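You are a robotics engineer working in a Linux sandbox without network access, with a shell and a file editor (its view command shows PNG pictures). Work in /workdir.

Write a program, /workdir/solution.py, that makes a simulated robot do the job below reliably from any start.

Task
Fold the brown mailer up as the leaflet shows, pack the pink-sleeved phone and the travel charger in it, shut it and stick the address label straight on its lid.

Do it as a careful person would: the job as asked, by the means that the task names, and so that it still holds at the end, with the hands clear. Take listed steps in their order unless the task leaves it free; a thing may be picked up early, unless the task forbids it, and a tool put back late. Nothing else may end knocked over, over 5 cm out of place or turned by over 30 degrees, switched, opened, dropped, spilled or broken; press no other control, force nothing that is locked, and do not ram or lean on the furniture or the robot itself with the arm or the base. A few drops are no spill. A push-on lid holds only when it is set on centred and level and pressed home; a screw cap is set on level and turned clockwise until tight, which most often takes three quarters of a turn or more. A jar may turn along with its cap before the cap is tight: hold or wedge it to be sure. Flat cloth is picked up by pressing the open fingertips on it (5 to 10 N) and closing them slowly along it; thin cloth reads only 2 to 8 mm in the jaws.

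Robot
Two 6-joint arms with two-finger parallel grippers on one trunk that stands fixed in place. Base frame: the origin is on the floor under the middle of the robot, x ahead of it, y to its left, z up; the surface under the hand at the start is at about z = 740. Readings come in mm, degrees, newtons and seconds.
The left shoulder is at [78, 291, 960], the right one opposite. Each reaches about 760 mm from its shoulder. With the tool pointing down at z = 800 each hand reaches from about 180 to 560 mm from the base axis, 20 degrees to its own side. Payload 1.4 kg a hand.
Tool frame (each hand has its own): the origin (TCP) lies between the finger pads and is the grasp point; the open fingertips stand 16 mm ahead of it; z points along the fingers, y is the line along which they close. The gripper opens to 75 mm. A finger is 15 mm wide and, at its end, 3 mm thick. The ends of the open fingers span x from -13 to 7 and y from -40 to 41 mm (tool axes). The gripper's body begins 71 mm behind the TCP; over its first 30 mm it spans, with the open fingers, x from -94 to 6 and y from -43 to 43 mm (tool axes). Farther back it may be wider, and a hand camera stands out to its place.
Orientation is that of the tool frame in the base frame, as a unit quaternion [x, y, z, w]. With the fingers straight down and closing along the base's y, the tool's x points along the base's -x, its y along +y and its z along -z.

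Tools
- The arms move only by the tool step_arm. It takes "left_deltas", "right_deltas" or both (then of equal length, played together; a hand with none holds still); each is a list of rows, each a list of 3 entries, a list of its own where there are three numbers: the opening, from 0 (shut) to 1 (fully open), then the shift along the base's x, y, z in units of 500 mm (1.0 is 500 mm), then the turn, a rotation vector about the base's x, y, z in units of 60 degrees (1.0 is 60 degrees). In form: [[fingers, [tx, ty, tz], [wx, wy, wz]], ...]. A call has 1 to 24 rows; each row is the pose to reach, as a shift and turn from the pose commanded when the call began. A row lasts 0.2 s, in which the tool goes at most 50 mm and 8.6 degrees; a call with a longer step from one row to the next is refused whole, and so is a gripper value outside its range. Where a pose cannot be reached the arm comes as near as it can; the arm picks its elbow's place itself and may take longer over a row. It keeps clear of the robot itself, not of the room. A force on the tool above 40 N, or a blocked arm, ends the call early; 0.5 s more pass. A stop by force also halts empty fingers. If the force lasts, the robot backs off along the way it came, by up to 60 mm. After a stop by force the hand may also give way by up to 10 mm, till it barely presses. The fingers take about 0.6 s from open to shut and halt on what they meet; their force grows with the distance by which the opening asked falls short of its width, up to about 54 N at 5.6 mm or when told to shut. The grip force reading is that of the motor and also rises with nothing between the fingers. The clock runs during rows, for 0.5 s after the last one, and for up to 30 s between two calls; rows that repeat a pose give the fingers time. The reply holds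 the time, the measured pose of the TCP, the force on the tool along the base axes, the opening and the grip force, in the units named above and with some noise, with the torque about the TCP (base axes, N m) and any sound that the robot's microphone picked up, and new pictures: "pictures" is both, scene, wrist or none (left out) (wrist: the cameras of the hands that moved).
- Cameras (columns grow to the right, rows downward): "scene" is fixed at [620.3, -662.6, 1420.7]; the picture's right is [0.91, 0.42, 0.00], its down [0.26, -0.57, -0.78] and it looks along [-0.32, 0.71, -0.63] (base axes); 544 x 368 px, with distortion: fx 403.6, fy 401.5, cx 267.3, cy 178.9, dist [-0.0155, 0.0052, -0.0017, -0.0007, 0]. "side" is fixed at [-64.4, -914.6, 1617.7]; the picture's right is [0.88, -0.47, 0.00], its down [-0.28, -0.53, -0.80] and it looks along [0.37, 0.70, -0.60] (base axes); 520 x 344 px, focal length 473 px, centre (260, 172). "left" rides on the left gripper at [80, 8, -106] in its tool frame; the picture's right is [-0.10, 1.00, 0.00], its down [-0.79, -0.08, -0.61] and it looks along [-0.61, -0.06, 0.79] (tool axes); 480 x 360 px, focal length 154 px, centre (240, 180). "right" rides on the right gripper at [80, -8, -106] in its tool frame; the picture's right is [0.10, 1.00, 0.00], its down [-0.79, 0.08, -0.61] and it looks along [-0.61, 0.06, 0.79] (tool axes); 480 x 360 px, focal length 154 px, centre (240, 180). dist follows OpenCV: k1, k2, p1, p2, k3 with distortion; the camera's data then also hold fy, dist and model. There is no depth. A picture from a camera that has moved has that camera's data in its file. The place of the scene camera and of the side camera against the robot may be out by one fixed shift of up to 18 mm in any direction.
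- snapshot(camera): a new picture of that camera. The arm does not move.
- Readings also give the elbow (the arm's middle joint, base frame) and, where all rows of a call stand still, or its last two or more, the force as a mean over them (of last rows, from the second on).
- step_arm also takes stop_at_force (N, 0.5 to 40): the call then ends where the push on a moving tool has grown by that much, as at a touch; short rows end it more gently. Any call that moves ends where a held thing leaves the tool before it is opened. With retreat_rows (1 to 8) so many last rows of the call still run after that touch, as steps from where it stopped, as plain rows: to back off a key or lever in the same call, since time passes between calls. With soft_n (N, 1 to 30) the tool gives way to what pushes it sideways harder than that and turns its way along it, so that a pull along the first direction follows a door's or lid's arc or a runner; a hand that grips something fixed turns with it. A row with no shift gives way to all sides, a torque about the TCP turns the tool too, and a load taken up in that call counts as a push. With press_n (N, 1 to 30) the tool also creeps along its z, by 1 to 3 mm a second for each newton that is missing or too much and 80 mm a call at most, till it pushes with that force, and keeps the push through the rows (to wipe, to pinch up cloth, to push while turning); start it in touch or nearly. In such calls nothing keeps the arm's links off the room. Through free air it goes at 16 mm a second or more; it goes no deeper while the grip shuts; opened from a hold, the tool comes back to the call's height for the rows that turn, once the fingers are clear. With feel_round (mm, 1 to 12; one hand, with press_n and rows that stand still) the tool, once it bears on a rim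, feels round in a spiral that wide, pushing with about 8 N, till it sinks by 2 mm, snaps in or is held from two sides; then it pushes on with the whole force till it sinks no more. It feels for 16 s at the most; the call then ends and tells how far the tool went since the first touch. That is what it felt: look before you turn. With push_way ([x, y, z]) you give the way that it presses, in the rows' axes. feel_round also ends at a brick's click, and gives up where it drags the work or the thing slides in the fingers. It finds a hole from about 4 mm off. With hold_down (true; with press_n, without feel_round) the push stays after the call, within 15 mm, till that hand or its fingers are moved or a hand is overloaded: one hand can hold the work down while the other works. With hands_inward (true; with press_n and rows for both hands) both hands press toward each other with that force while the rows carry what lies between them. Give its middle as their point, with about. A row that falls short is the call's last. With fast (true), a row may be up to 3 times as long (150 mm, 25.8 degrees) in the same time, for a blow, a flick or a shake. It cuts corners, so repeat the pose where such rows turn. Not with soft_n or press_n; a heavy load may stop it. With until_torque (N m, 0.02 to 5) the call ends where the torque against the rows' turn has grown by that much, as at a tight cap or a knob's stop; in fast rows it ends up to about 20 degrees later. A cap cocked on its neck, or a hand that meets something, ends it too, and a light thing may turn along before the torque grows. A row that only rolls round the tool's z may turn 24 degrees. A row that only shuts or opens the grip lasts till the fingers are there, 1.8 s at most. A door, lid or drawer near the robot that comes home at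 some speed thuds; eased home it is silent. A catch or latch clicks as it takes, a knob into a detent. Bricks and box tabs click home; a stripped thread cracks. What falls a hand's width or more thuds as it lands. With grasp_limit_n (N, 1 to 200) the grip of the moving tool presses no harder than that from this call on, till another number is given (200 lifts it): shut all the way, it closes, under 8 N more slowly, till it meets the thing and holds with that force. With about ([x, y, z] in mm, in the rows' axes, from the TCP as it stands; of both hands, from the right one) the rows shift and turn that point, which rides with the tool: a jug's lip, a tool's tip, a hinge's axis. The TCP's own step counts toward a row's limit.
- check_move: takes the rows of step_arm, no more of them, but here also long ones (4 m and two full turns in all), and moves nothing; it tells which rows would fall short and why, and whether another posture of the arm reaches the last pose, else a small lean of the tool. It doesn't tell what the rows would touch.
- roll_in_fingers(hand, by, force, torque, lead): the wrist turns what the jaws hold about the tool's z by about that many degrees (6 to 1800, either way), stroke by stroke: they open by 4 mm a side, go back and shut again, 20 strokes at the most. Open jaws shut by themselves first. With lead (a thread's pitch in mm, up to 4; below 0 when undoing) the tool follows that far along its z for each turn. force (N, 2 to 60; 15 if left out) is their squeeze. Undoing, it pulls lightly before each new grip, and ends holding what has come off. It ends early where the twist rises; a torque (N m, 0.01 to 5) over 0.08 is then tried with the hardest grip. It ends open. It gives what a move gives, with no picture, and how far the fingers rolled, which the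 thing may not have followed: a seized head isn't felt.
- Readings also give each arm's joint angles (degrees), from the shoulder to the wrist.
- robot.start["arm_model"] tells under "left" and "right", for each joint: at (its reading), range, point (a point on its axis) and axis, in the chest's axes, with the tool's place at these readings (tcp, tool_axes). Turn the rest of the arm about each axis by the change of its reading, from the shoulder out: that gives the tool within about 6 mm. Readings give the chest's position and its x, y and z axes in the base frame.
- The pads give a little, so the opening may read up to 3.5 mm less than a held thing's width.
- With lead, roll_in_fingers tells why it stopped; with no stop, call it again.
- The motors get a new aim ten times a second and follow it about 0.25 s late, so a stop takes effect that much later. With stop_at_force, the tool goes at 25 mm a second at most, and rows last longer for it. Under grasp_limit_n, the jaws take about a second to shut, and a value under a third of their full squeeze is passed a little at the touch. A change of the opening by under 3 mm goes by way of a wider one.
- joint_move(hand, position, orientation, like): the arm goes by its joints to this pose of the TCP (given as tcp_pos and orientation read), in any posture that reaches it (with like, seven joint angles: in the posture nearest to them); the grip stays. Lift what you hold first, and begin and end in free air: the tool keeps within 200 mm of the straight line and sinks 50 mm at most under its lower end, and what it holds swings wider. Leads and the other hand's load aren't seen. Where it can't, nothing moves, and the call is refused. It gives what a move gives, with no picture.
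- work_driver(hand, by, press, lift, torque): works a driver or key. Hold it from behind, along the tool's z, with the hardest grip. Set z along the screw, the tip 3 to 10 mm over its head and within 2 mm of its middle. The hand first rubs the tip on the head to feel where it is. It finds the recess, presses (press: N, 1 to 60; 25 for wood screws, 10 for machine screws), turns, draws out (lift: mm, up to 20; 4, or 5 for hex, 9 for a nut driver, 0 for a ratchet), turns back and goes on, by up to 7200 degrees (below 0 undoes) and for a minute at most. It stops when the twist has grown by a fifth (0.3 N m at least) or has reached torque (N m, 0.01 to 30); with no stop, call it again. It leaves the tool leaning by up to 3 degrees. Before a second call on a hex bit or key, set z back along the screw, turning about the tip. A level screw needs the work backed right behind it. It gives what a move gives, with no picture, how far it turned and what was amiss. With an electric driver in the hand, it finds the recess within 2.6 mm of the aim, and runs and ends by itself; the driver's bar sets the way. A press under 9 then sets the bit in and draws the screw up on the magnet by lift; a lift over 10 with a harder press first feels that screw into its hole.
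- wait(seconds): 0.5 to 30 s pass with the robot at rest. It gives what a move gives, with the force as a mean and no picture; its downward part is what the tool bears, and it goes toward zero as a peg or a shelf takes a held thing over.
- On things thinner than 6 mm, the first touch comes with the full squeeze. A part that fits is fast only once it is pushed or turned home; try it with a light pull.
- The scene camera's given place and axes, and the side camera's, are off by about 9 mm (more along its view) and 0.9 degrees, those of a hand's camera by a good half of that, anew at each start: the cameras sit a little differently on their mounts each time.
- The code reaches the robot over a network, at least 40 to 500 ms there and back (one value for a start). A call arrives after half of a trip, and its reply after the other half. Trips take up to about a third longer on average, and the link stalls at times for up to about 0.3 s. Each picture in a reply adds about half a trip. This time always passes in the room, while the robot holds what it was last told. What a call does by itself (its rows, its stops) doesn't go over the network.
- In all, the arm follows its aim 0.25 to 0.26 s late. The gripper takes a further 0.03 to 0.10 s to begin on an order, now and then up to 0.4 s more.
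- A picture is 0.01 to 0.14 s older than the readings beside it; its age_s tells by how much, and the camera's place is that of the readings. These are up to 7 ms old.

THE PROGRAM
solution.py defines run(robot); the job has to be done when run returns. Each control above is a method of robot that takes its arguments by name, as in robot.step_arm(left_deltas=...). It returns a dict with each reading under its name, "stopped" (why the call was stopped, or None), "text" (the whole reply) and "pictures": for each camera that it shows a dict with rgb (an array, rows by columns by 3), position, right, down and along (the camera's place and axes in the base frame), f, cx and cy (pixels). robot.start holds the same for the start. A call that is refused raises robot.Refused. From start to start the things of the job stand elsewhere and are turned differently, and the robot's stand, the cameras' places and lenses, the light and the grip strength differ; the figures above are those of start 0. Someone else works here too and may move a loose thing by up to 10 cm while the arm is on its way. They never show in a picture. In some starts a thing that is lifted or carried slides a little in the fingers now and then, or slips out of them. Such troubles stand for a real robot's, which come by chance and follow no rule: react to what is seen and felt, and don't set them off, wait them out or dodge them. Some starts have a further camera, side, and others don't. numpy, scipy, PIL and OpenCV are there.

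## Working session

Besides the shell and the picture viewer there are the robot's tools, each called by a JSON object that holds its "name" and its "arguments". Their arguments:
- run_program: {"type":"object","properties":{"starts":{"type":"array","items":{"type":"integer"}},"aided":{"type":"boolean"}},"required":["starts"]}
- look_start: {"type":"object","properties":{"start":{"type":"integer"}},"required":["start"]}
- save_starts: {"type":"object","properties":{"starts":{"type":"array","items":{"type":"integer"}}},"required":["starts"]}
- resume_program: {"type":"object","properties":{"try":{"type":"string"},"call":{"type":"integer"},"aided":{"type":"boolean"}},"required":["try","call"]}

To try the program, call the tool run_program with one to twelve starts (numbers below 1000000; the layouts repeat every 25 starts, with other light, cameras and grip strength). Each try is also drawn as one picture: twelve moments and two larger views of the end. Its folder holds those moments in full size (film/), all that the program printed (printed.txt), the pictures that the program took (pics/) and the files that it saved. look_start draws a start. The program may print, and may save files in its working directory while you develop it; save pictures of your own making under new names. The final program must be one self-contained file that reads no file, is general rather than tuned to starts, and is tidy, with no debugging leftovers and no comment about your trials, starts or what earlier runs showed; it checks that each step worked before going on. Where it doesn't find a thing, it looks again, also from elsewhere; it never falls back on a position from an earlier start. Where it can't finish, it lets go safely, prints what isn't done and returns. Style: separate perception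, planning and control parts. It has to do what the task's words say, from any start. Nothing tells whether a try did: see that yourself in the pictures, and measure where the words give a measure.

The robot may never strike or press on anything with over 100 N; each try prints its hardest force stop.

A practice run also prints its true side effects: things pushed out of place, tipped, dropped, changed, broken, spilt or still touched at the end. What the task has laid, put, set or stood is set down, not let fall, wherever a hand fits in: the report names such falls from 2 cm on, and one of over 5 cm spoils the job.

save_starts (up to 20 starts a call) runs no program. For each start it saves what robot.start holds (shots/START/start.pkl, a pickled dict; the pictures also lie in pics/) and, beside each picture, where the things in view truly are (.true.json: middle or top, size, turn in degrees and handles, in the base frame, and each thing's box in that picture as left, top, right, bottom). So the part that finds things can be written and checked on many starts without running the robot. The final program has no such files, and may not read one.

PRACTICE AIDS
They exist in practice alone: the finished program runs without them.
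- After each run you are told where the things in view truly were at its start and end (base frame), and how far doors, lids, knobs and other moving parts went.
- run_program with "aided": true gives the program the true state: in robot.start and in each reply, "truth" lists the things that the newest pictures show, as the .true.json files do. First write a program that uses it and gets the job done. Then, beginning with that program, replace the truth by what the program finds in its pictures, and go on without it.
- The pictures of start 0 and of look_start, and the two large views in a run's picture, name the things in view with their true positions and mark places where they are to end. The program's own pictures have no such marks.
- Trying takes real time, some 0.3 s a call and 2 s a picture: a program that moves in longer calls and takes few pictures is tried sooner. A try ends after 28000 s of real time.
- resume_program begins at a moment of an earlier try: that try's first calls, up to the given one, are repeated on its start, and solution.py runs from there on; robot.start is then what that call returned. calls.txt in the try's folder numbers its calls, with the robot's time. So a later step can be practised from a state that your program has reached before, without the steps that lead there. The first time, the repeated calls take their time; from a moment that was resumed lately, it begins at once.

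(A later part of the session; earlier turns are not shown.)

```bash
cd /workdir && cat src/55_moves.py
```

```text
# ============================================================================ the moves

class Moves(Bench):
    """The single moves by which the hands work on the things."""

    def hold(self, side, u, v, force, turns, z=CARD):
        """Press the mailer down with the shut fingers."""
        self.travel(side, self.at(side, u, v, max(90, z + 30), *turns, gap=0), self.at(side, u, v, z + 7, *turns, step=BRISK),
                    self.at(side, u, v, z, *turns, step=SLOW, push=(0, 0, -force)))

    def lift_off(self, side, height=90.0):
        hand = self.rig[SIDE_HAND[side]]
        here = hand.pose
        self.rig.move({hand.name: [Stop(here, None, BRISK), Stop(shift(0, 0, height) @ here, None, BRISK)]})

    def shove(self, cage, places):
        """Lead the flat blank through these places between the shut fingertips of both hands."""
        seats = dict(zip(SIDE_HAND, cage))
        places = [places[0]] + [p for a, b in zip(places, places[1:])
                                for p in np.linspace(a, b, int(np.linalg.norm((b - a) * (1, 1, 3.2)) / 8) + 2)[1:]]

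        def stop(side, place, out=0.0, rise=0.0, step=SLOW, push=(0, 0, 0)):
            return Stop(shift(0, 0, rise) @ seat_pose(side, place, seats[side], out), 0, step, push)

        def caging(side, place, before):
            tip, last, other = (seat_pose(s, p, seats[s])[:3, 3] for s, p in ((side, place), (side, before), (-side, place)))
            way = unit(tip - last)
            return stop(side, place, step=30, push=1.5 * unit(other - tip) + (1.2 + 0.6 * max(0, way[0])) * way - (0, 0, 2))

        def both(stops):
            self.rig.move({name: stops(side) for side, name in SIDE_HAND.items()})

        for side in seats:
            self.travel(side, stop(side, places[0], 12, 60, FAST), stop(side, places[0], 12, 7, BRISK))
        self.rig.settle(*HANDS)
        both(lambda side: stop(side, places[0], 12, 0, 3, (0, 0, -2)))
        tell(self, 'down', *HANDS)
        both(lambda side: caging(side, places[0], places[0])._replace(step=3))
        tell(self, 'caged', *HANDS)
        both(lambda side: [caging(side, place, before) for before, place in zip(places, places[1:])])
        self.mailer.place = np.array([*places[-1][:2], wrap(places[-1][2])])
        tell(self, 'slid', *HANDS)
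        for _ in range(2):
            lagging = [hand for hand in self.rig.hands.values() if hand.lag > 7]
            if lagging:
                self.rig.move({hand.name: Stop(hand.goal, 0, SLOW, hand.push + (hand.force - hand.push) * (0.4, 0.4, 0)) for hand in lagging})
                tell(self, 'more', *HANDS)
        both(lambda side: [stop(side, places[-1], 6), stop(side, places[-1], 8, 50, BRISK)])

    def scoop(self, side, edge, angle, push, lift, turns, finger):
        """Lift a flat flap by pressing a finger's pad against its edge; it stays part of the way up."""
        hand = self.rig[SIDE_HAND[side]]

        def stop(fold, out, rise=0.0, **more):
            return self.at(side, *edge.point(fold, out, -rise), *turns(fold), gap=2 * abs(finger), finger=finger, **more)

        def bearing(fold, share, step):
            return stop(fold, -0.5, -0.5, step=step, push=edge.force(fold, push, lift * share))

        self.travel(side, stop(0, 7, 50), stop(0, 7, 6, step=BRISK))
        self.rig.settle(hand.name)
        self.rig.move({hand.name: stop(0, 7, -0.5, step=3, push=(0, 0, -3))})
        self.rig.move({hand.name: [stop(0, -0.5, -0.5, step=2.5, push=edge.force(0, 3, -2.5)),
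                                   stop(0, -0.5, -0.5, step=4, push=edge.force(0, push, -2.5))]})
        tell(self, 'edge', hand.name)
        self.rig.move({hand.name: [bearing(a, min(1, a / 8), 4) for a in np.linspace(1, angle, 24)]})
        tell(self, 'lifted', hand.name)
        if hand.lag > 14:
            self.lift_off(side, 30)
            return False
        rest = rest_angle(angle)
        self.rig.move({hand.name: [bearing(a, (a - rest) / (angle - rest), BRISK) for a in sweep(angle, rest)]
                       + [stop(rest, 0, step=BRISK), stop(rest, 15, step=BRISK)]})
        return True

    def crank(self, side, wall, angle):
        """Take a raised ear between the fingers and turn its wall up by it."""
        name, sense = SIDE_HAND[side], 1 if wall == "back" else -1
        ear, lean = (wall + "_ear", 1), 40
        x, first = (-20, -14) if wall == "back" else (30, 14)
        rim, grip = Swing(ear, x, 52, ear), Swing(ear, x, 38, wall, {ear: 90 - lean})
        axis, v = np.array([sind(lean), 0, cosd(lean)]), grip.point(0)[1]

        def stop(point, gap, fold=0, step=SLOW, push=(0, 0, 0)):
            turns = turns_of(rx(sense * fold) @ ry(lean) @ rx(first))
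            return self.at(side, *point, *turns, gap=gap, finger=max(gap, CARD) / 2, step=step, push=push)

        self.rig.move({name: [stop((158, v, 30), 24, step=FAST), stop((155, v, 6), 24, step=BRISK), stop((139, v, 6), 24)]
                       + [stop(rim.point(a) - depth * axis, 24, push=rim.force(a, 0.5, lift))
                          for a, depth, lift in ((22, 11, 0.5), (35, 12, 1.2), (48, 14, 1.2))]})
        tell(self, 'in', name)
        self.rig.move({name: [stop(grip.point(0), 0)] * 2})
        tell(self, 'pinch', name)
        self.rig.move({name: [stop(grip.point(a), 0, a, 8) for a in sweep(0, angle, 6)]})
        tell(self, 'crank', name)
        rest = rest_angle(angle)
        self.rig.move({name: [stop(grip.point(a), 0, a, BRISK) for a in sweep(angle, rest)]
                       + [stop(grip.point(rest), 24, rest, 3), stop(grip.point(rest, 25, 12), 24, rest, 10)]})

    def flatten(self, side, wall, fold):
        """Press back down the ear by which a wall was raised."""
        ear, sense = (wall + "_ear", 1), 1 if wall == "back" else -1
        spot = Swing(ear, -sense * 14, 42, ear, {wall: fold})

        def stop(fold, above, push=0.0, step=BRISK):
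            return self.at(side, *spot.point(fold, 0, -CARD - above), 0, 10, 15, gap=0, step=step, push=(0, 0, -push))

        self.rig.move({SIDE_HAND[side]: [stop(30, 25, step=FAST), stop(26, 0), stop(12, 0, 1.5, SLOW), stop(-3, 0, 3, SLOW),
                                         stop(-3, 0, 3), stop(10, 10), stop(10, 50, step=FAST)]})

    def push_round(self, side, contact, start, end, force, limit, inward=0.0):
        """Push a raised flap on round its crease with the shut fingers, then let it spring back.

        contact(angle) gives the edge that the fingers reach past, by how much, and the hand's turns.
        The force follows what the flap needs, up to the limit. Returns the angle reached.
        """
        hand = self.rig[SIDE_HAND[side]]

        def stop(fold, push=0.0, step=10):
            edge, depth, turns = contact(fold)
            frame, point = edge.frame(fold), edge.behind(fold, turns, depth)
            way, axis = frame[:3, 2], -stance(1, 0, 0, 0, *turns)[:3, 2]
            grip = -inward * max(0, way @ axis) * unit(axis - way * (way @ axis))
            return self.at(side, *point, *turns, gap=0, step=step, push=push * (way + grip))

        grid = np.arange(start - 10, 186.0)
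        track = np.array([stop(a).pose[:3, 3] for a in grid])
        aim = reached = start
        for _ in range(20):
            last, aim = aim, min(end, max(aim, reached + (18 if reached < 100 else 12)))
            self.rig.move({hand.name: [stop(a, force * min(1, (a - start) / (8 + 0.8 * start)))
                                       for a in sweep(last, aim, 7)[1 if aim > last else 0:]]})
            gaps = np.linalg.norm(track - hand.place, axis=1)
            reached = grid[gaps.argmin()]
            lag = (hand.goal[:3, 3] - hand.place) @ unit(stop(aim, 1).push)
            tell(self, 'round %.0f/%.0f ff %.1f lag %.0f' % (reached, aim, force, lag), hand.name)
            if gaps.min() > 22 or lag < -22:
                raise Trouble("the finger left its way round the crease")
            if reached >= end - 3 or (force >= limit and (aim - reached > 6 or aim == last)):
                break
            force = min(limit, force * (1 + np.clip((aim - reached) / 40, -0.2, 0.4 if reached > 130 else 0.2)))
        rest = rest_angle(reached)
        self.rig.move({hand.name: [stop(a, force * max(0, (a - rest) / (reached - rest)) ** 2, BRISK)
                                   for a in sweep(reached, rest - 8)]})
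        return reached

    def tip_up(self, side, wall, angle, rest):
        """Start the flat front or back wall on its way by one of its ears."""
        ear = (wall + "_ear", 1)
        edge = Swing(ear, 24 if wall == "front" else -24, 52, ear)
        if self.mailer.folds[ear[0], side] < 12 and not any(
                self.scoop(side, edge, 36, 7, 1.3, lambda a: (0, 5, 8), 22) for _ in range(3)):
            raise Trouble(f"the ear of the {wall} wall slips off the finger")
        self.crank(side, wall, angle)
        self.flatten(side, wall, rest)
        self.mailer.folds.update({wall: rest, (ear[0], side): 0})

    def raise_front(self, side):
        """Fold the front wall so far over that it springs back upright, while the other hand holds the base."""
        name, folds = SIDE_HAND[side], self.mailer.folds
        edge, turns = Swing("front", -48, WALL, "front"), (90, 35, -25)

        def behind(fold, depth, clear=0.0, step=8, push=0.0):
            return self.at(side, *edge.behind(fold, turns, depth, clear), *turns, gap=0, step=step, push=(0, push, 0))

        self.hold(-side, 70, 25, 25, (90, 35, -5))
        if folds["front"] < 9:
            self.tip_up(side, "front", 42, 15)
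        self.travel(side, self.at(side, 48, -135, 60, *turns, gap=0))
        if folds["front"] < 22:
            u, v, z = edge.behind(13, turns, 10)
            self.rig.move({name: [self.at(side, u, v - 10, z, *turns, step=BRISK), behind(13, 10, 0, SLOW, 2)]})
            self.push_round(side, lambda a: (edge, 10, turns), 13, 52, 4.3, 5, 1.5)
            folds["front"] = 24
        start = folds["front"] - 2
        self.rig.move({name: [behind(start, 10, 8), behind(start, 18, 6), behind(start, 18)]})
        self.push_round(side, lambda a: (edge, np.interp(a, (70, 110), (18, 8)), turns), start, 158, 5, 16, 1.0)
        folds.update({"front": 85, ("front_ear", -1): -20, ("front_ear", 1): -20})
        self.lift_off(side)
        self.park(side)
        self.lift_off(-side)

    def raise_back(self, side):
        """Fold the back wall, first by the edge of a wing and then by its own, till it springs back upright."""
        name, folds = SIDE_HAND[side], self.mailer.folds
        wing, wall, wall_turns = Swing(("wing", 1), -78, 48, "back"), Swing("back", 78, 47, "back"), (0, -12, 55)

        def by_wing(fold):
            return wing, 14, (0, 10, np.interp(fold, (14, 35), (47, 55)))

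        def under_wing(fold, depth, step, roll=None):
            turns = by_wing(fold)[2]
            return self.at(side, *wing.behind(fold, turns, depth, 4), *turns[:2], roll or turns[2], gap=0, step=step)

        holding = False
        if folds["back"] < 30:
            self.hold(-side, 50, 10, 25, (90, 35, 0))
            holding = True
        if folds["back"] < 12:
            self.tip_up(side, "back", 60, 24)
        if folds["back"] < 55:
            first = max(14, folds["back"] - 10)
            self.travel(side, under_wing(first, -18, FAST, 41), under_wing(first, 14, 10))
        if holding:
            self.push_round(side, by_wing, 14, 80, 2.2, 3)
            folds["back"] = 40
            self.lift_off(-side)
        self.hold(-side, 150, 20, 28, (0, 10, 25))
        if folds["back"] < 55:
            self.push_round(side, by_wing, folds["back"] - 6, 130, 1.8, 3)
            self.rig.move({name: under_wing(55, -10, BRISK)})
            folds["back"] = 66
        u, v, z = wall.behind(55, wall_turns, 0)
        self.travel(side, self.at(side, 124, v + 15, z + 25, *wall_turns, gap=0, step=BRISK), self.at(side, u, v, z, *wall_turns, step=10))
        self.push_round(side, lambda a: (wall, 0, wall_turns), 60, 156, 4.5, 16)
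        self.rig.move({name: self.at(side, 150, 95, 90, *wall_turns, step=BRISK)})
        folds.update({"back": 85, ("back_ear", -1): -7, ("back_ear", 1): -7})
        self.park(side)
        self.lift_off(-side)

    def carry(self, side, place):
        """Take the raised front wall between the fingers and slide the mailer to a new place."""
        hand, grip = self.rig[SIDE_HAND[side]], Swing("front", -45, WALL - 12, "front")

        def stop(fold, gap, step):
            return self.at(side, *grip.point(fold, 0, -CARD / 2), 90, 15, 0, gap=gap, step=step)

        fold = self.mailer.folds["front"]
        self.park(-side, y=side * max(side * place[1], side * self.mailer.place[1]))
        self.travel(side, raised(stop(fold, 30, FAST), 45), stop(fold, 30, BRISK))
        self.rig.move({hand.name: [stop(88, 0, SLOW)] * 2})
        tell(self, 'pinch', hand.name)
        start, stops = self.mailer.place.copy(), []
        for share in np.linspace(0, 1, 6)[1:]:
            self.mailer.place[:] = start + share * (np.array(place) - start)
            stops.append(stop(88, 0, 10))
        self.rig.move({hand.name: stops})
        tell(self, 'carried', hand.name)
        lag = (hand.goal[:3, 3] - hand.place) * (1, 1, 0)
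        if np.linalg.norm(lag) > 4:
            self.rig.move({hand.name: Stop(shift(*lag) @ hand.goal, 0, SLOW)})
        self.let_go(side, 30, 50)

    def fold_ear(self, side, wall, angle=168):
        """Push an ear round with the shut fingers, so far that it springs back to a right angle."""
        ear, folds = (wall + "_ear", 1), {wall: 89}
        start = self.mailer.folds[ear[0], side]
        edge, depth = (Swing(ear, 46, 39, ear, folds), 20) if wall == "front" else (Swing(ear, -42, 42, ear, folds), 18)

        def stop(fold, push=0.0, step=10, depth=depth, clear=0.0):
            turns = (90, np.interp(fold, (60, 120), (25, 33)), 0) if wall == "front" else (-30, 45, np.interp(fold, (60, 120), (48, 25)))
            return self.at(side, *edge.behind(fold, turns, depth, clear), *turns, gap=0, step=step,
                           push=edge.force(fold, 0, push))

        name = SIDE_HAND[side]
        self.clamp(-side, wall)
        self.travel(side, stop(start - 14, 0, FAST, -50, 3), stop(start - 14, 0, BRISK, clear=3))
        tell(self, 'behind', name)
        self.rig.move({name: [stop(a, 1.4) for a in sweep(start, angle)]})
        tell(self, 'ear', name)
        rest = rest_angle(angle)
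        self.rig.move({name: [stop(a, 0, BRISK) for a in sweep(angle, rest - 10, 15)] + [raised(stop(rest - 10, 0, FAST), 45)]})
        self.mailer.folds[ear[0], side] = rest
        self.park(side)
        self.let_go(-side, 34 if wall == "front" else 60)

    def clamp(self, side, wall, force=8.0):
        """Hold the front wall, or the back wall with the lid above it, upright and press the mailer down."""
        name = SIDE_HAND[side]
        grip, lean, gap = ((Swing("front", -72, WALL - 11, wall), 38, 34) if wall == "front"
< truncated lines 273-298 >
... depth, clear), *turns, gap=gap, finger=-gap / 2, step=step,
                           push=edge.force(fold, push * np.interp(fold, (20, 70), (0.8, 0)), push))

        def over(total, push, inward=0.0):
            spot = inner_spot(x, np.interp(total, (90, 120), (38, 45)), side_folds(total))
            leans = np.interp(total, (90, 185), (pitch, 24)), np.interp(total, (140, 185), (roll, roll + 3))
            return self.at(side, *spot.point(90, 0, 1), 0, *leans, gap=OPEN, finger=-OPEN / 2 - 1.5, step=8,
                           push=spot.force(90, 0, push) - (inward, 0, 0))

        def behind_outer(fold, push=0.0, step=8, clear=0.0):
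            crest, gap = Swing(("outer", 1), x, WALL, ("outer", 1)), np.interp(fold, (55, 90), (OPEN, 52))
            return self.at(side, *crest.behind(fold, turns, 18, clear - FINGER), *turns, gap=gap, finger=gap / 2, step=step,
                           push=crest.force(fold, 0, push))

        def astride(folds, inward, down):
            total, tip = sum(folds), inner_spot(x, 45, folds).point(folds[0])
            lean = np.interp(total, (185, 225, 255), (roll + 3, 0, -3))
            gap = min(OPEN, span_to_wall(tip, folds[0], lean) + np.interp(total, (185, 225), (8, 0)))
            return self.at(side, *tip, 0, np.interp(total, (185, 215), (24, 18)), lean, gap=gap, finger=-gap / 2, step=6,
                           push=(-inward, 0, -down))

        self.hold(-side, 48, -22, 25 if folds[0] < 35 else 15, (90, 27, -3))
        if folds[2] > 20:
            first = max(25, folds[0] - 6)
            self.travel(side, backed(behind_outer(first, 0, FAST, 4), 45), behind_outer(first, 0, BRISK, 4))
            self.rig.move({name: [behind_outer(a, np.interp(a, (50, 90), (1.2, 2.6))) for a in sweep(first + 6, 90)]})
            tell(self, 'again', name)
            if self.rig[name].lag > 14:
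                raise Trouble("the side wall does not come up")
            self.rig.move({name: astride((90, *folds[1:]), 1.6, 0.8)})
            tell(self, 'astride', name)
        else:
            rim = Swing(("inner", 1), 3, INNER, ("outer", 1))
            if folds[0] < 10 and not any(self.scoop(side, rim, 46, 4, 1.3, lambda a: (0, 12 + a / 4, 8), 22) for _ in range(3)):
                raise Trouble("the side flap slips off the finger")
            rest = rest_angle(40)
            self.travel(side, raised(under(rest - 3, 0, FAST, -5, 12), 15), under(rest - 3, 0, BRISK, clear=8), under(rest - 3))
            self.rig.move({name: [under(a, 1.3 * min(1, (a - rest) / 12)) for a in sweep(rest, 84, 8)]})
            tell(self, 'up', name)
            self.rig.move({name: [over(t, 1.5, 0.2) for t in (95, 110, 125)]})
            tell(self, 'over', name)
            self.rig.move({name: [over(t, 1.6, 0.4) for t in (140, 155, 170, 185)]})
            tell(self, 'level', name)
        holder = self.rig[SIDE_HAND[-side]]
        self.rig.move({holder.name: Stop(holder.goal, None, BRISK, (0, 0, -5))})
        totals = [total for total in (195, 205, 215, 225, 235, 245, 252) if total > 90 + sum(folds[1:])]
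        self.rig.move({name: [astride(side_folds(t), 0.5, np.interp(t, (195, 225, 252), (1.8, 1.2, 0))) for t in totals]})
        tell(self, 'near', name)
        if self.rig[name].lag > 22 or self.rig[name].gap > 42:
            raise Trouble("the side wall does not stand between the fingers")

    def lock_side(self, side):
        """Squeeze the rolled side wall and stroke down it, which draws its tabs into their slots."""
        name = SIDE_HAND[side]

        def pinch(gap, z=24, load=0.0, step=8):
            return self.at(side, EAR_U, -18, z, 0, 19, -1, gap=gap, step=step, push=(0, 0, -load))

        for gap in (8.0, 7.5, 8.4, 7.8):
            self.rig.move({name: [pinch(14)] + [pinch(4)] * 2})
            tell(self, 'squeezed', name)
            self.rig.move({name: [pinch(gap)] * 2 + [pinch(gap, 5, 16, 6)] * 2})
            tell(self, 'eased', name)
            self.rig.move({name: [pinch(gap, 5, 0, 20)] + [pinch(14, 5)] * 2})
            tell(self, 'open', name)
            if self.rig.clicks >= 2:
                break
        self.let_go(side, 26, 70)
        self.mailer.folds.update({(crease, side): 90 for crease in SIDE_CREASES})
        self.park(side)
        self.lift_off(-side)

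    def press_home(self, side, along):
        """Press on the top of a side wall, so that its tabs go all the way into their slots."""
        hand = self.rig[SIDE_HAND[side]]

        def stop(above, force=0.0, step=SLOW):
            return self.at(side, HALF_U - 2, along, WALL + CARD + above, 90, 5, -5, gap=0, step=step, push=(0, 0, -force))

        self.travel(side, stop(35, 0, FAST), stop(9, 0, BRISK))
        self.rig.settle(hand.name)
        self.rig.move({hand.name: stop(0, 5, 4)})
        tell(self, 'p5', hand.name)
        if hand.place[2] > hand.goal[2, 3] - 4:
            self.rig.move({hand.name: [stop(0, 18, 10)] * 2})
            tell(self, 'p18', hand.name)
        self.rig.move({hand.name: [stop(0, 0, BRISK), stop(45, 0, BRISK)]})

    def fold_wing(self, side, angle=168):
        """Push a wing round with the shut fingers, so far that it springs back to a right angle."""
        name, wing = SIDE_HAND[side], ("wing", 1)
        spot = Swing(wing, -66, 38, wing, {"back": 89})

        def stop(fold, push=0.0, step=10, out=0.0, clear=0.0):
            heading = np.interp(fold, (0, 50, 165), (92, 88, 20))
            flank = FINGER * abs(cosd(fold + heading - 90))
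            return self.at(side, *spot.point(fold, out, flank + clear), heading, 60, 0, gap=0, step=step,
                           push=spot.force(fold, 0, push))

        self.clamp(-side, "back", 5)
        self.travel(side, stop(0, 0, FAST, 40, 12), stop(0, 0, BRISK, 0, 12), stop(0, 0, BRISK))
        tell(self, 'behind', name)
        for lo, hi in ((0, 40), (40, 90), (90, 140), (140, angle)):
            self.rig.move({name: [stop(a, 2.8 * min(1, a / 10)) for a in sweep(lo, hi)]})
            tell(self, 'wing%d' % hi, name)
        rest = rest_angle(angle)
        self.rig.move({name: [stop(a, 2.8 * max(0, (a - rest) / (angle - rest)), BRISK) for a in sweep(angle, rest - 10, 15)]
                       + [stop(rest - 10, 0, FAST, 0, 35)]})
        self.mailer.folds["wing", side] = rest
        self.park(side)
        self.let_go(-side, 60)

    def crank_tuck(self, side, angle=78):
        """Take the tuck flap between the fingers and turn it forward."""
        name = SIDE_HAND[side]
        self.clamp(side, "back", 5)

        def stop(fold):
            grip = Swing("tuck", 68, TUCK - 14, "tuck", {"back": np.interp(fold, (0, 20), (89, 86))})
            turns = turns_of(rx(fold - np.interp(fold, (0, 20), (0, 3))) @ rz(90) @ rx(52))
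            return self.at(side, *grip.point(fold, 0, -CARD / 2), *turns, gap=0, step=10, push=(0, 0, -1))

        self.rig.move({name: [stop(a) for a in sweep(0, angle)]})
        tell(self, 'tuck', name)
        self.mailer.folds.update(back=86, lid=0, tuck=angle)

    def shut_lid(self, side):
        """Take the tuck flap over from the other hand, lead it inside the front wall and press the lid shut.

        This side's fingertip bears on the flap; the other hand joins in on the lid.
        """
        name, other = SIDE_HAND[side], SIDE_HAND[-side]
        first = self.mailer.folds["tuck"]

        def back(lid):
            return np.interp(lid, (0, 16), (86, 90))

        def on_tuck(lid, tuck, share, lid_share=None, clear=0.0, step=8):
            spot = Swing("tuck", 18, TUCK_SPOT, "tuck", {"back": back(lid), "lid": lid})
            slope = back(lid) + lid + tuck - 180
            lean = np.interp(slope, (-14, 75), (5, 55))
            turns = turns_of(rx(lean) @ rz(90) @ rx(np.interp(lean, (0, 55), (20, 10))))
            force = tuck_force(lid, tuck, lid_share or 0, share) * (0, lid_share is not None, 1)
            return self.at(side, *spot.point(tuck, 0, clear + 1), *turns, gap=0, step=step, push=spot.frame(tuck)[:3, :3] @ force)

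        def on_lid(lid, push, clear=0.0, step=8):
            spot = Swing("lid", 4, 38, "lid", {"back": back(lid)})
            return self.at(-side, *spot.point(lid, 0, 2.5 + clear), 90, 22, 0, gap=0, step=step, push=spot.force(lid, 0, push))

        self.travel(side, on_tuck(0, first, 0, clear=28, step=FAST), on_tuck(0, first, 0, clear=5, step=BRISK))
        self.rig.settle(name)
        self.rig.move({name: on_tuck(0, first, 0.65, 0.35, step=SLOW)})
        tell(self, 'on', name)
        self.let_go(-side, 28)
        self.rig.move({name: [on_tuck(lid, tuck, 1, 1) for lid, tuck in ((3, 84), (7, 90), (16, 96), (26, 98), (36, 99), (44, 100))]})
        tell(self, 'half', name)
        self.mailer.folds.update(back=90, lid=44, tuck=100)
        self.travel(-side, on_lid(44, 0, 35, FAST), on_lid(44, 0, 5, BRISK), on_lid(44, 2.5, 0, SLOW))
        tell(self, 'both', name, other)
        self.rig.move({name: [on_tuck(46, 108, 1), on_tuck(48, 115, 1)], other: [on_lid(46, 4.5), on_lid(48, 6)]})
        tell(self, 'bent', name, other)
        for lids in ((52, 56), (60, 63), (66, 68)):
            self.rig.move({name: [on_tuck(lid, 113, 0.8) for lid in lids], other: [on_lid(lid, 5.5) for lid in lids]})
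            tell(self, 'in%d' % lids[1], name, other)
        self.rig.move({name: [on_tuck(68, 100, 0), backed(on_tuck(68, 100, 0, step=BRISK), 35)]})
        tell(self, 'off', name, other, pic=name)
        self.rig.move({other: [on_lid(lid, 8) for lid in sweep(68, 88)]})
        tell(self, 'down', other)
        self.rig.move({other: [on_lid(92, 14)] * 2})
        tell(self, 'home', other)
        self.rig.move({other: [on_lid(90, 0, 0, BRISK), on_lid(90, 0, 40, BRISK)]})
        self.mailer.folds.update(lid=90, tuck=90)

    def pick(self, thing, grasp):
        """Take the phone or the charger with the left hand and lift it a little."""
        hand = self.rig["left"]

        def stop(rise, gap=None, step=BRISK):
            return Stop(shift(0, 0, rise) @ thing.pose @ grasp, gap, step)

        self.rig.move({hand.name: stop(24, OPEN)})
        self.rig.settle(hand.name)
        self.rig.move({hand.name: [stop(0, None, SLOW)] + [stop(0, 0)] * 3})
        tell(self, 'grip', 'left')
        self.rig.move({hand.name: stop(30)}, carrying=True)
        if abs(hand.gap - thing.kind.size[1]) > 6:
            raise Trouble(f"the {thing.kind.name} is not in the fingers")

    def put(self, thing, grasp, height):
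        """Bring the held thing over from this height and set it down."""
        hand = self.rig["left"]

        def stop(rise, step, force=0.0):
            return Stop(shift(0, 0, rise) @ thing.pose @ grasp, None, step, (0, 0, -force))

        self.rig.move({hand.name: raised(Stop(hand.goal, None, BRISK), max(0, TABLE_Z + height - hand.goal[2, 3]))}, carrying=True)
        self.travel(-1, stop(height - thing.foot - grasp[2, 3], 25), carrying=True)
        self.rig.settle(hand.name)
        self.rig.move({hand.name: stop(10, 8)}, carrying=True)
        tell(self, 'low', 'left')
        self.rig.move({hand.name: stop(0, 3, 2)}, carrying=True)
        tell(self, 'set', 'left')
        here = Stop(hand.pose, None, SLOW)
        self.rig.move({hand.name: [here] + [here._replace(gap=thing.kind.size[1] + 6)] * 3
                       + [raised(here, 25), raised(here._replace(step=BRISK), max(50, height - thing.foot))]})

    def peel_label(self, label, turns):
        """Pinch the label's free end, from below and above, and draw it off the feeder."""
        def stop(v, z, gap, step=2):
            return Stop(label.pose @ label_stance(v, z, gap, *turns), gap, step)

        self.rig.move({"right": stop(-41, -9, 50, BRISK)})
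        self.rig.settle("right")
        self.rig.move({"right": [stop(-34, -11, 50), stop(-29, -8, 50), stop(-26, -2, 50), stop(-23, 4, 50), stop(-20, 9, 40)]})
        self.rig.move({"right": [stop(-20, 9, gap, SLOW) for gap in (32, 24, 16, 8, 0, 0)]})
        tell(self, 'shut', 'right')
        self.rig.move({"right": [stop(-20, 25, 0, 4), stop(-12, 50, 0, 4), stop(0, 85, 0, SLOW)]})

    def lay_label(self, turns, u=LABEL_U, v=0.0):
        """Let the label's far end touch the lid, roll the rest down, pin it with the other hand and slide out."""
        lean, free = 52, 62

        def stop(along, z, gap=0, step=3):
            return Stop(self.mailer.pose @ shift(u, v, LID_TOP) @ label_stance(along, z, gap, lean, *turns), gap, step)

        def pin(z, step, force=0.0):
            return self.at(-1, -LABEL_U, 26, LID_TOP + z, 90, 25, 0, gap=0, step=step, push=(0, 0, -force))

        self.travel(1, stop(-10, 74, 0, 20), stop(40 - free * sind(lean), free * cosd(lean) + 6, 0, SLOW))
        self.rig.settle("right")
        self.rig.move({"right": [stop(40 - free * cosd(a), free * sind(a)) for a in (38, 30, 22, 14, 9)] + [stop(-20, 6)]})
        tell(self, 'laid', 'right')
        self.travel(-1, pin(30, FAST), pin(5, BRISK), pin(0, SLOW, 5))
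        self.rig.move({"right": [stop(-20, 6, gap, SLOW) for gap in (5, 10, 16, 22)]})
        self.rig.move({"right": [stop(-48, 6, 22), stop(-70, 30, 22, 10)]})
        self.park(1)
        self.lift_off(-1, 25)

    def wipe_label(self, u, v):
        """Stroke the label down with the shut fingers, lane by lane, while the other hand holds the mailer."""
        def stop(lane, along, rise=0.0, force=0.0, drag=0.0, step=8):
            return self.at(1, u + lane, v + along, LID_TOP + rise, 0, 20, 15, gap=0, step=step, push=(0, -drag, -force))

        self.hold(-1, 74, 0, 12, (0, 10, 22), LID_TOP)
        self.travel(1, stop(0, 34, 30, step=FAST))
        for lane in (0, -24, 20):
            self.rig.move({"right": [stop(lane, 34, 8), stop(lane, 34, -1, 3.5, step=4), stop(lane, 24, -1, 3.5, 2), stop(lane, -34, -1, 3.5, 2)]})
            tell(self, 'wiped', 'right')
            self.rig.move({"right": [stop(lane, -34), stop(lane, -34, 10)]})
        self.park(1)
        self.lift_off(-1, 40)

    def swing_box(self, place):
        """Turn the shut mailer to the left between two fingertips, one at its front and one at its back."""
        start = self.mailer.place.copy()

        def stop(side, share, clear=0.0, z=40.0, step=SLOW, force=0.0):
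            frame = on_table(*(start + share * (place - start)))
            return Stop(frame @ stance(side, 80, -side * (HALF_V + 7 + clear), z, 90, 14), 0, step, frame[:3, 1] * side * force)

        for side in SIDE_HAND:
            self.travel(side, stop(side, 0, 12, 100, FAST), stop(side, 0, 12, step=BRISK))
        self.rig.move({name: [stop(side, 0)] + [stop(side, share, step=8, force=1.8) for share in np.linspace(0.1, 1, 10)]
                       for side, name in SIDE_HAND.items()})
        tell(self, 'swung', *HANDS)
        self.rig.move({name: [stop(side, 1, 12), stop(side, 1, 12, 100, BRISK)] for side, name in SIDE_HAND.items()})
        self.mailer.place = place
```

```bash
cd /workdir && sed -n 268,302p src/55_moves.py; cat src/60_job.py
```

```text
    def clamp(self, side, wall, force=8.0):
        """Hold the front wall, or the back wall with the lid above it, upright and press the mailer down."""
        name = SIDE_HAND[side]
        grip, lean, gap = ((Swing("front", -72, WALL - 11, wall), 38, 34) if wall == "front"
                           else (Swing("tuck", 68, TUCK - 14, wall), 52, OPEN))

        def stop(fold, rise, gap, step, push=0.0):
            return raised(self.at(side, *grip.point(fold, 0, -CARD / 2), 90, lean, 0, gap=gap, step=step,
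                                  push=(0, 0, -push)), rise)

        fold = self.mailer.folds[wall]
        self.travel(side, backed(stop(fold, 10, gap, FAST), 40), stop(fold, 0, gap, BRISK))
        self.rig.move({name: [stop(89, 0, 12, SLOW)] + [stop(89, 0, 0, SLOW)] * 2})
        self.rig.move({name: stop(89, 0, 0, SLOW, force)})
        tell(self, 'clamped', name)

    def let_go(self, side, gap=50, rise=0.0):
        hand = self.rig[SIDE_HAND[side]]
        here = Stop(hand.pose, None, BRISK)
        self.rig.move({hand.name: [here] + [here._replace(gap=gap)] * 3 + [raised(here, rise) if rise else backed(here, 40)]})

    def roll_side(self, side):
        """Raise a side flap and roll its inner panel over the ears, till the wall stands between the fingers."""
        name, pitch, roll, x = SIDE_HAND[side], 28, 30, 25
        folds = [self.mailer.folds[crease, side] for crease in SIDE_CREASES]
        edge, turns = Swing(("inner", 1), x, INNER + 2.5, ("outer", 1)), (0, pitch, roll)

        def under(fold, push=0.0, step=10, depth=None, clear=0.0):
            gap, depth = np.interp(fold, (25, 80), (0, OPEN)), depth or np.interp(fold, (20, 80), (20, 24))
            return self.at(side, *edge.behind(fold, turns, depth, clear), *turns, gap=gap, finger=-gap / 2, step=step,
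                           push=edge.force(fold, push * np.interp(fold, (20, 70), (0.8, 0)), push))

        def over(total, push, inward=0.0):
            spot = inner_spot(x, np.interp(total, (90, 120), (38, 45)), side_folds(total))


# ============================================================================ the job

def angles(crease, *values):
    return [{crease: angle} for angle in values]


class Job(Moves):
    """The steps of the job. Each acts, looks whether it worked, and tries again if not."""

    def attempt(self, name, step):
        """Run a step; after trouble, leave the hands clear and say what went wrong."""
        try:
            step(self)
            return True
        except Trouble as trouble:
            print(f"could not {name}: {trouble}")
            self.back_off()
            if self.table:
                with suppress(Trouble):
                    self.inspect()
            return False

    @contextmanager
    def trying(self):
        """Guards a move that may be tried again: after trouble the hands are drawn clear."""
        try:
            yield
        except Trouble as trouble:
            print(f"trying again: {trouble}")
            self.back_off()

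    def achieve(self, station, act, choices, done, tries=4):
        """Bring the mailer to a station and act on it till the pictures show that it is done."""
        for _ in range(tries):
            if done(self.mailer.folds):
                break
            self.bring(station)
            with self.trying():
                act()
            self.inspect(*choices)
        if not done(self.mailer.folds):
            raise Trouble(f"the card did not stay folded in {tries} tries")

    def bring(self, station):
        """Slide the mailer to a station: in a cage while it is flat, later by its front wall."""
        goal = np.array(stations(self.table, self.feeder)[station], float)
        for attempt in range(9):
            place, flat = self.mailer.place, self.mailer.folds["front"] < 60
            leniency = 1 + 0.15 * attempt
            if np.linalg.norm(goal[:2] - place[:2]) < 10 * leniency and abs(wrap(goal[2] - place[2])) < 3.5 * leniency:
                return
            with self.trying():
                if flat:
                    self.slide(goal)
                else:
                    self.carry(-1 if goal[1] + place[1] > 150 else 1, goal)
            self.inspect()
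        raise Trouble("the mailer does not follow the hands")

    def slide(self, goal):
        """Move the flat blank toward a place, with as much room between hand and feeder as there is."""
        for margin in (32, 14, -1):
            slide = Slide(self.table, self.feeder, self.mailer.place, goal, margin)
            cage, places = slide.first_stroke()
            print('   slide', margin, cage, len(places), len(slide.places), places[-1:]) #dev
            if len(places) > 1:
                self.make_room(slide)
                return self.shove(cage, places)
        raise Trouble("the hands reach no two opposite corners of the blank")

    def make_room(self, slide):
        """Put the phone and the charger aside if they lie where the blank is going to be."""
        places = stations(self.table, self.feeder)

        def needed(margin):
            return (slide.swept(margin) | footprint(Mailer(places["sides"]).outlines(), margin + 18)
                    | footprint(Mailer(places["back"]).outlines() + Mailer(places["ears"]).outlines(), margin + 4))

        for kind in (PHONE, CHARGER):
            if np.any(needed(10) & (paint([self.things[kind].outline()]) > 0)):
                self.put_aside(kind, needed(24))

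    def put_aside(self, kind, taken):
        other = self.things[CHARGER if kind is PHONE else PHONE]
        places = parking_places(self.table, taken | footprint([other.outline()], 16), self.things[kind])
        if not self.transfer(kind, [Thing(kind, np.add(place, (0, 0, end))) for place in places[:4] for end in (0, 180)], LEANS, 50):
            raise Trouble(f"the left hand does not reach the {kind.name}")

    def transfer(self, kind, goals, leans, height):
        """Move the phone or the charger to the first of these places that the left hand can take it to."""
        for _ in range(6):
            thing = self.things[kind]
            options = ((grasp, goal) for grasp in grasps(kind, leans) if self.can_grasp(thing, grasp)
                       for goal in goals if self.can_grasp(goal, grasp))
            grasp, goal = next(options, (None, None))
            if grasp is None:
                return False
            try:
                self.park(1)
                self.travel(-1, Stop(shift(0, 0, 70 + 2 * min(thing.foot, 10)) @ thing.pose @ grasp, OPEN))
                if self.look_again(kind):
                    self.pick(self.things[kind], grasp)
                    self.put(goal, grasp, height)
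                    self.things[kind] = goal
                    self.look_again(kind)
                    return True
            except Trouble as trouble:
                print(f"trying again: {trouble}")
                if isinstance(trouble, OutOfReach):
                    self.barred.append(self.rig["left"].goal)
                self.recover(kind, grasp)
                if self.packed(kind):
                    return True
        raise Trouble(f"the {kind.name} could not be moved")

    def can_grasp(self, thing, grasp):
        pose = thing.pose @ grasp
        barred = any(np.linalg.norm(difference(pose, other) * (1, 1, 0, 2, 2, 2)) < 16 for other in self.barred)
        return not barred and self.leeway(-1, [shift(0, 0, z) @ pose for z in (0, 70)]) > 5

    def look_again(self, kind):
        """Find a thing anew from where the hand for it is; tells whether it lies about where it was thought to."""
        view, thing = self.rig.look("right" if kind is LABEL else "left"), self.things[kind]
        fit = Fit([view], thing, (8, 8, 6), reaches=(10, 6, 3, 3))
        print('   again', kind.name, fit.model.place - thing.place, fit.inliers, round(fit.share, 2), round(fit.found, 2)) #dev
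        if fit.inliers > 40 and fit.share > (0.6 if self.packed(kind) else 0.8) and shows(view, fit.model):
            self.things[kind] = fit.model
            return True
        self.locate(kind, [view])
        return False

    def locate(self, kind, views=()):
        """Find a thing on the table, or else in the open mailer."""
        try:
            self.search(kind, views)
        except Trouble:
            if kind is LABEL or self.mailer.folds["outer", 1] < 80:
                raise
            self.inspect()
            self.travel(-1, self.at(-1, 0, 0, CARRY_HEIGHT, 90, 5, gap=OPEN))
            view = self.rig.look("left")
            fit = find_thing(view, kind, self.foot_in_mailer(kind))
            if not fit:
                raise
            self.things[kind] = fit.model

    def recover(self, kind, grasp):
        """After trouble with the phone or the charger: put it back if it is still held, and look for it."""
        if abs(self.rig["left"].gap - kind.size[1]) < 4:
            with suppress(Trouble):
                self.put(self.things[kind], grasp, CARRY_HEIGHT)
        self.back_off()
        self.locate(kind)

    def fold_front(self):
        self.achieve("front", lambda: self.raise_front(1),
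                     [angles("front", 0, 15, 26, 40, 55, 70, 85), angles(("front_ear", 1), -28, -14, 0, 20, 35)],
                     lambda folds: folds["front"] > 68)

    def fold_back(self):
        self.achieve("back", lambda: self.raise_back(1),
                     [angles("back", 0, 12, 24, 40, 52, 66, 76, 85), angles(("back_ear", 1), -7, 20, 35)],
                     lambda folds: folds["back"] > 74)

    def fold_ears(self):
        for wall, side in (("front", -1), ("front", 1), ("back", 1), ("back", -1)):
            ear = (wall + "_ear", side)
            self.achieve("ears", lambda: self.fold_ear(side, wall), [angles(ear, *range(-25, 96, 15))],
                         lambda folds: folds[ear] > 68)

    def fold_sides(self):
        for side in (-1, 1):
            creases = [(name, side) for name in SIDE_CREASES]
            states = [dict(zip(creases, folds)) for folds in ((0, 0, 0), (20, 0, 0), (45, 0, 0), (50, 45, 10), (52, 48, 38),
                                                              (52, 46, 64), (15, 48, 64), (90, 90, 90))]

            def roll():
                self.rig.clicks = 0
                self.roll_side(side)
                self.lock_side(side)

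            self.achieve("sides", roll, [states], lambda folds: folds["outer", side] > 80)
            for along in (-8, -26, 0):
                if self.rig.clicks < 2:
                    self.press_home(side, along)
            self.park(side)

    def packed(self, kind):
        """Whether a thing lies in the mailer and leaves room for the wings and the tuck flap."""
        corners = apply(inv(self.mailer.pose), self.things[kind].outline())
        return bool(np.all(np.abs(corners[:, :2]) < (WING_U - 5, HALF_V - 7)))

    def foot_in_mailer(self, kind):
        return CARD + PHONE.size[2] * (kind is CHARGER and self.packed(PHONE))

    def pack(self):
        """Lay the phone in the middle of the mailer and the charger on it."""
        for kind in (PHONE, CHARGER):
            for _ in range(4):
                if self.packed(kind):
                    break
                self.bring("packing")
                place = (*apply(self.mailer.pose, (0, -1, 0))[:2], self.mailer.place[2])
                goals = [Thing(kind, np.add(place, (0, 0, end)), self.foot_in_mailer(kind)) for end in (0, 180)]
                if not self.transfer(kind, goals, LEANS[:1], CARRY_HEIGHT):
                    self.put_aside(kind, footprint(self.mailer.outlines(), 40))
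                self.inspect()
                print('   packed', kind.name, apply(inv(self.mailer.pose), self.things[kind].pose[:3, 3]), wrap(self.things[kind].place[2] - self.mailer.place[2], 180)) #dev
            if not self.packed(kind):
                raise Trouble(f"the {kind.name} does not lie in the mailer")

    def fold_wings(self):
        for side in (1, -1):
            self.achieve("lid", lambda: self.fold_wing(side), [angles(("wing", side), 0, 25, 50, 70, 92)],
                         lambda folds: folds["wing", side] > 75)

    def shut(self):
        def close():
            self.crank_tuck(1)
            self.shut_lid(-1)

        states = [{"back": back, "lid": lid, "tuck": tuck} for back, lid, tuck in
                  ((85, 0, 0), (85, 0, 38), (88, 22, 50), (89, 35, 55), (90, 51, 47), (90, 70, 90), (90, 90, 90))]
        self.achieve("lid", close, [states], lambda folds: folds["lid"] > 82)

    def take_label(self):
        """Draw the label off the feeder; returns the turns of the hand that holds it."""
        def reach(turns):
            return self.leeway(1, [label.pose @ label_stance(v, z, 50, *turns) for v, z in ((-58, 40), (-41, -9), (0, 85))])

        for _ in range(4):
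            label = self.search(LABEL)
            turns = next((turns for turns in LABEL_TURNS if reach(turns) > 7), max(LABEL_TURNS, key=reach))
            print('   label turns', turns, reach(turns)) #dev
            for _ in range(3):
                if turns[1] < 0 and self.mailer.place[2] < -68:
                    self.swing_box(np.array([404.0, 20, -62]))
                    self.inspect()
            self.travel(1, Stop(label.pose @ label_stance(-58, 40, 50, *turns), 50))
            if self.look_again(LABEL):
                self.peel_label(self.things[LABEL], turns)
                if not shows(self.rig.look("right"), self.things[LABEL]):
                    return turns
        raise Trouble("the label does not come off the feeder")

    def label_on_lid(self):
        """The label's place in the mailer's frame (u, v and its turn), or None if it is not on the lid."""
        views = self.inspect()
        label = Thing(LABEL, (*apply(self.mailer.pose, (LABEL_U, 0, 0))[:2], self.mailer.place[2]), LID_TOP - 2)
        fit = Fit(views, label, (12, 12, 8), reaches=(12, 7, 4, 3))
        place = (*apply(inv(self.mailer.pose), fit.model.pose[:3, 3])[:2], wrap(fit.model.place[2] - self.mailer.place[2]))
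        print('   label on lid', np.array(place), fit.inliers, fit.share) #dev
        return place if fit.inliers > 40 else None

    def place_label(self):
        for _ in range(2):
            with self.trying():
                self.lay_label(self.take_label()[1:])
            if self.label_on_lid():
                return
        raise Trouble("the label is not on the lid")

    def press_label(self):
        place = self.label_on_lid()
        if place:
            self.wipe_label(*place[:2])
            place = self.label_on_lid()
        if not place or abs(place[2]) > 10:
            raise Trouble("the label does not sit straight on the lid")

    STEPS = [("find the things", Bench.survey), ("fold up the front wall", fold_front), ("fold up the back wall", fold_back),
             ("fold in the ears", fold_ears), ("fold the side walls", fold_sides), ("pack the phone and the charger", pack),
             ("fold the lid's wings", fold_wings), ("shut the lid", shut), ("lay the label on the lid", place_label),
             ("press the label down", press_label)]


def run(robot):
    job = Job(robot)
    for number, (name, step) in enumerate(Job.STEPS):
        if not any(job.attempt(name, step) for _ in range(2)):
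            print("Not done: " + "; ".join(name for name, _ in Job.STEPS[number:]) + ".")
            return
    print("The mailer is folded, packed, shut and labelled.")
```

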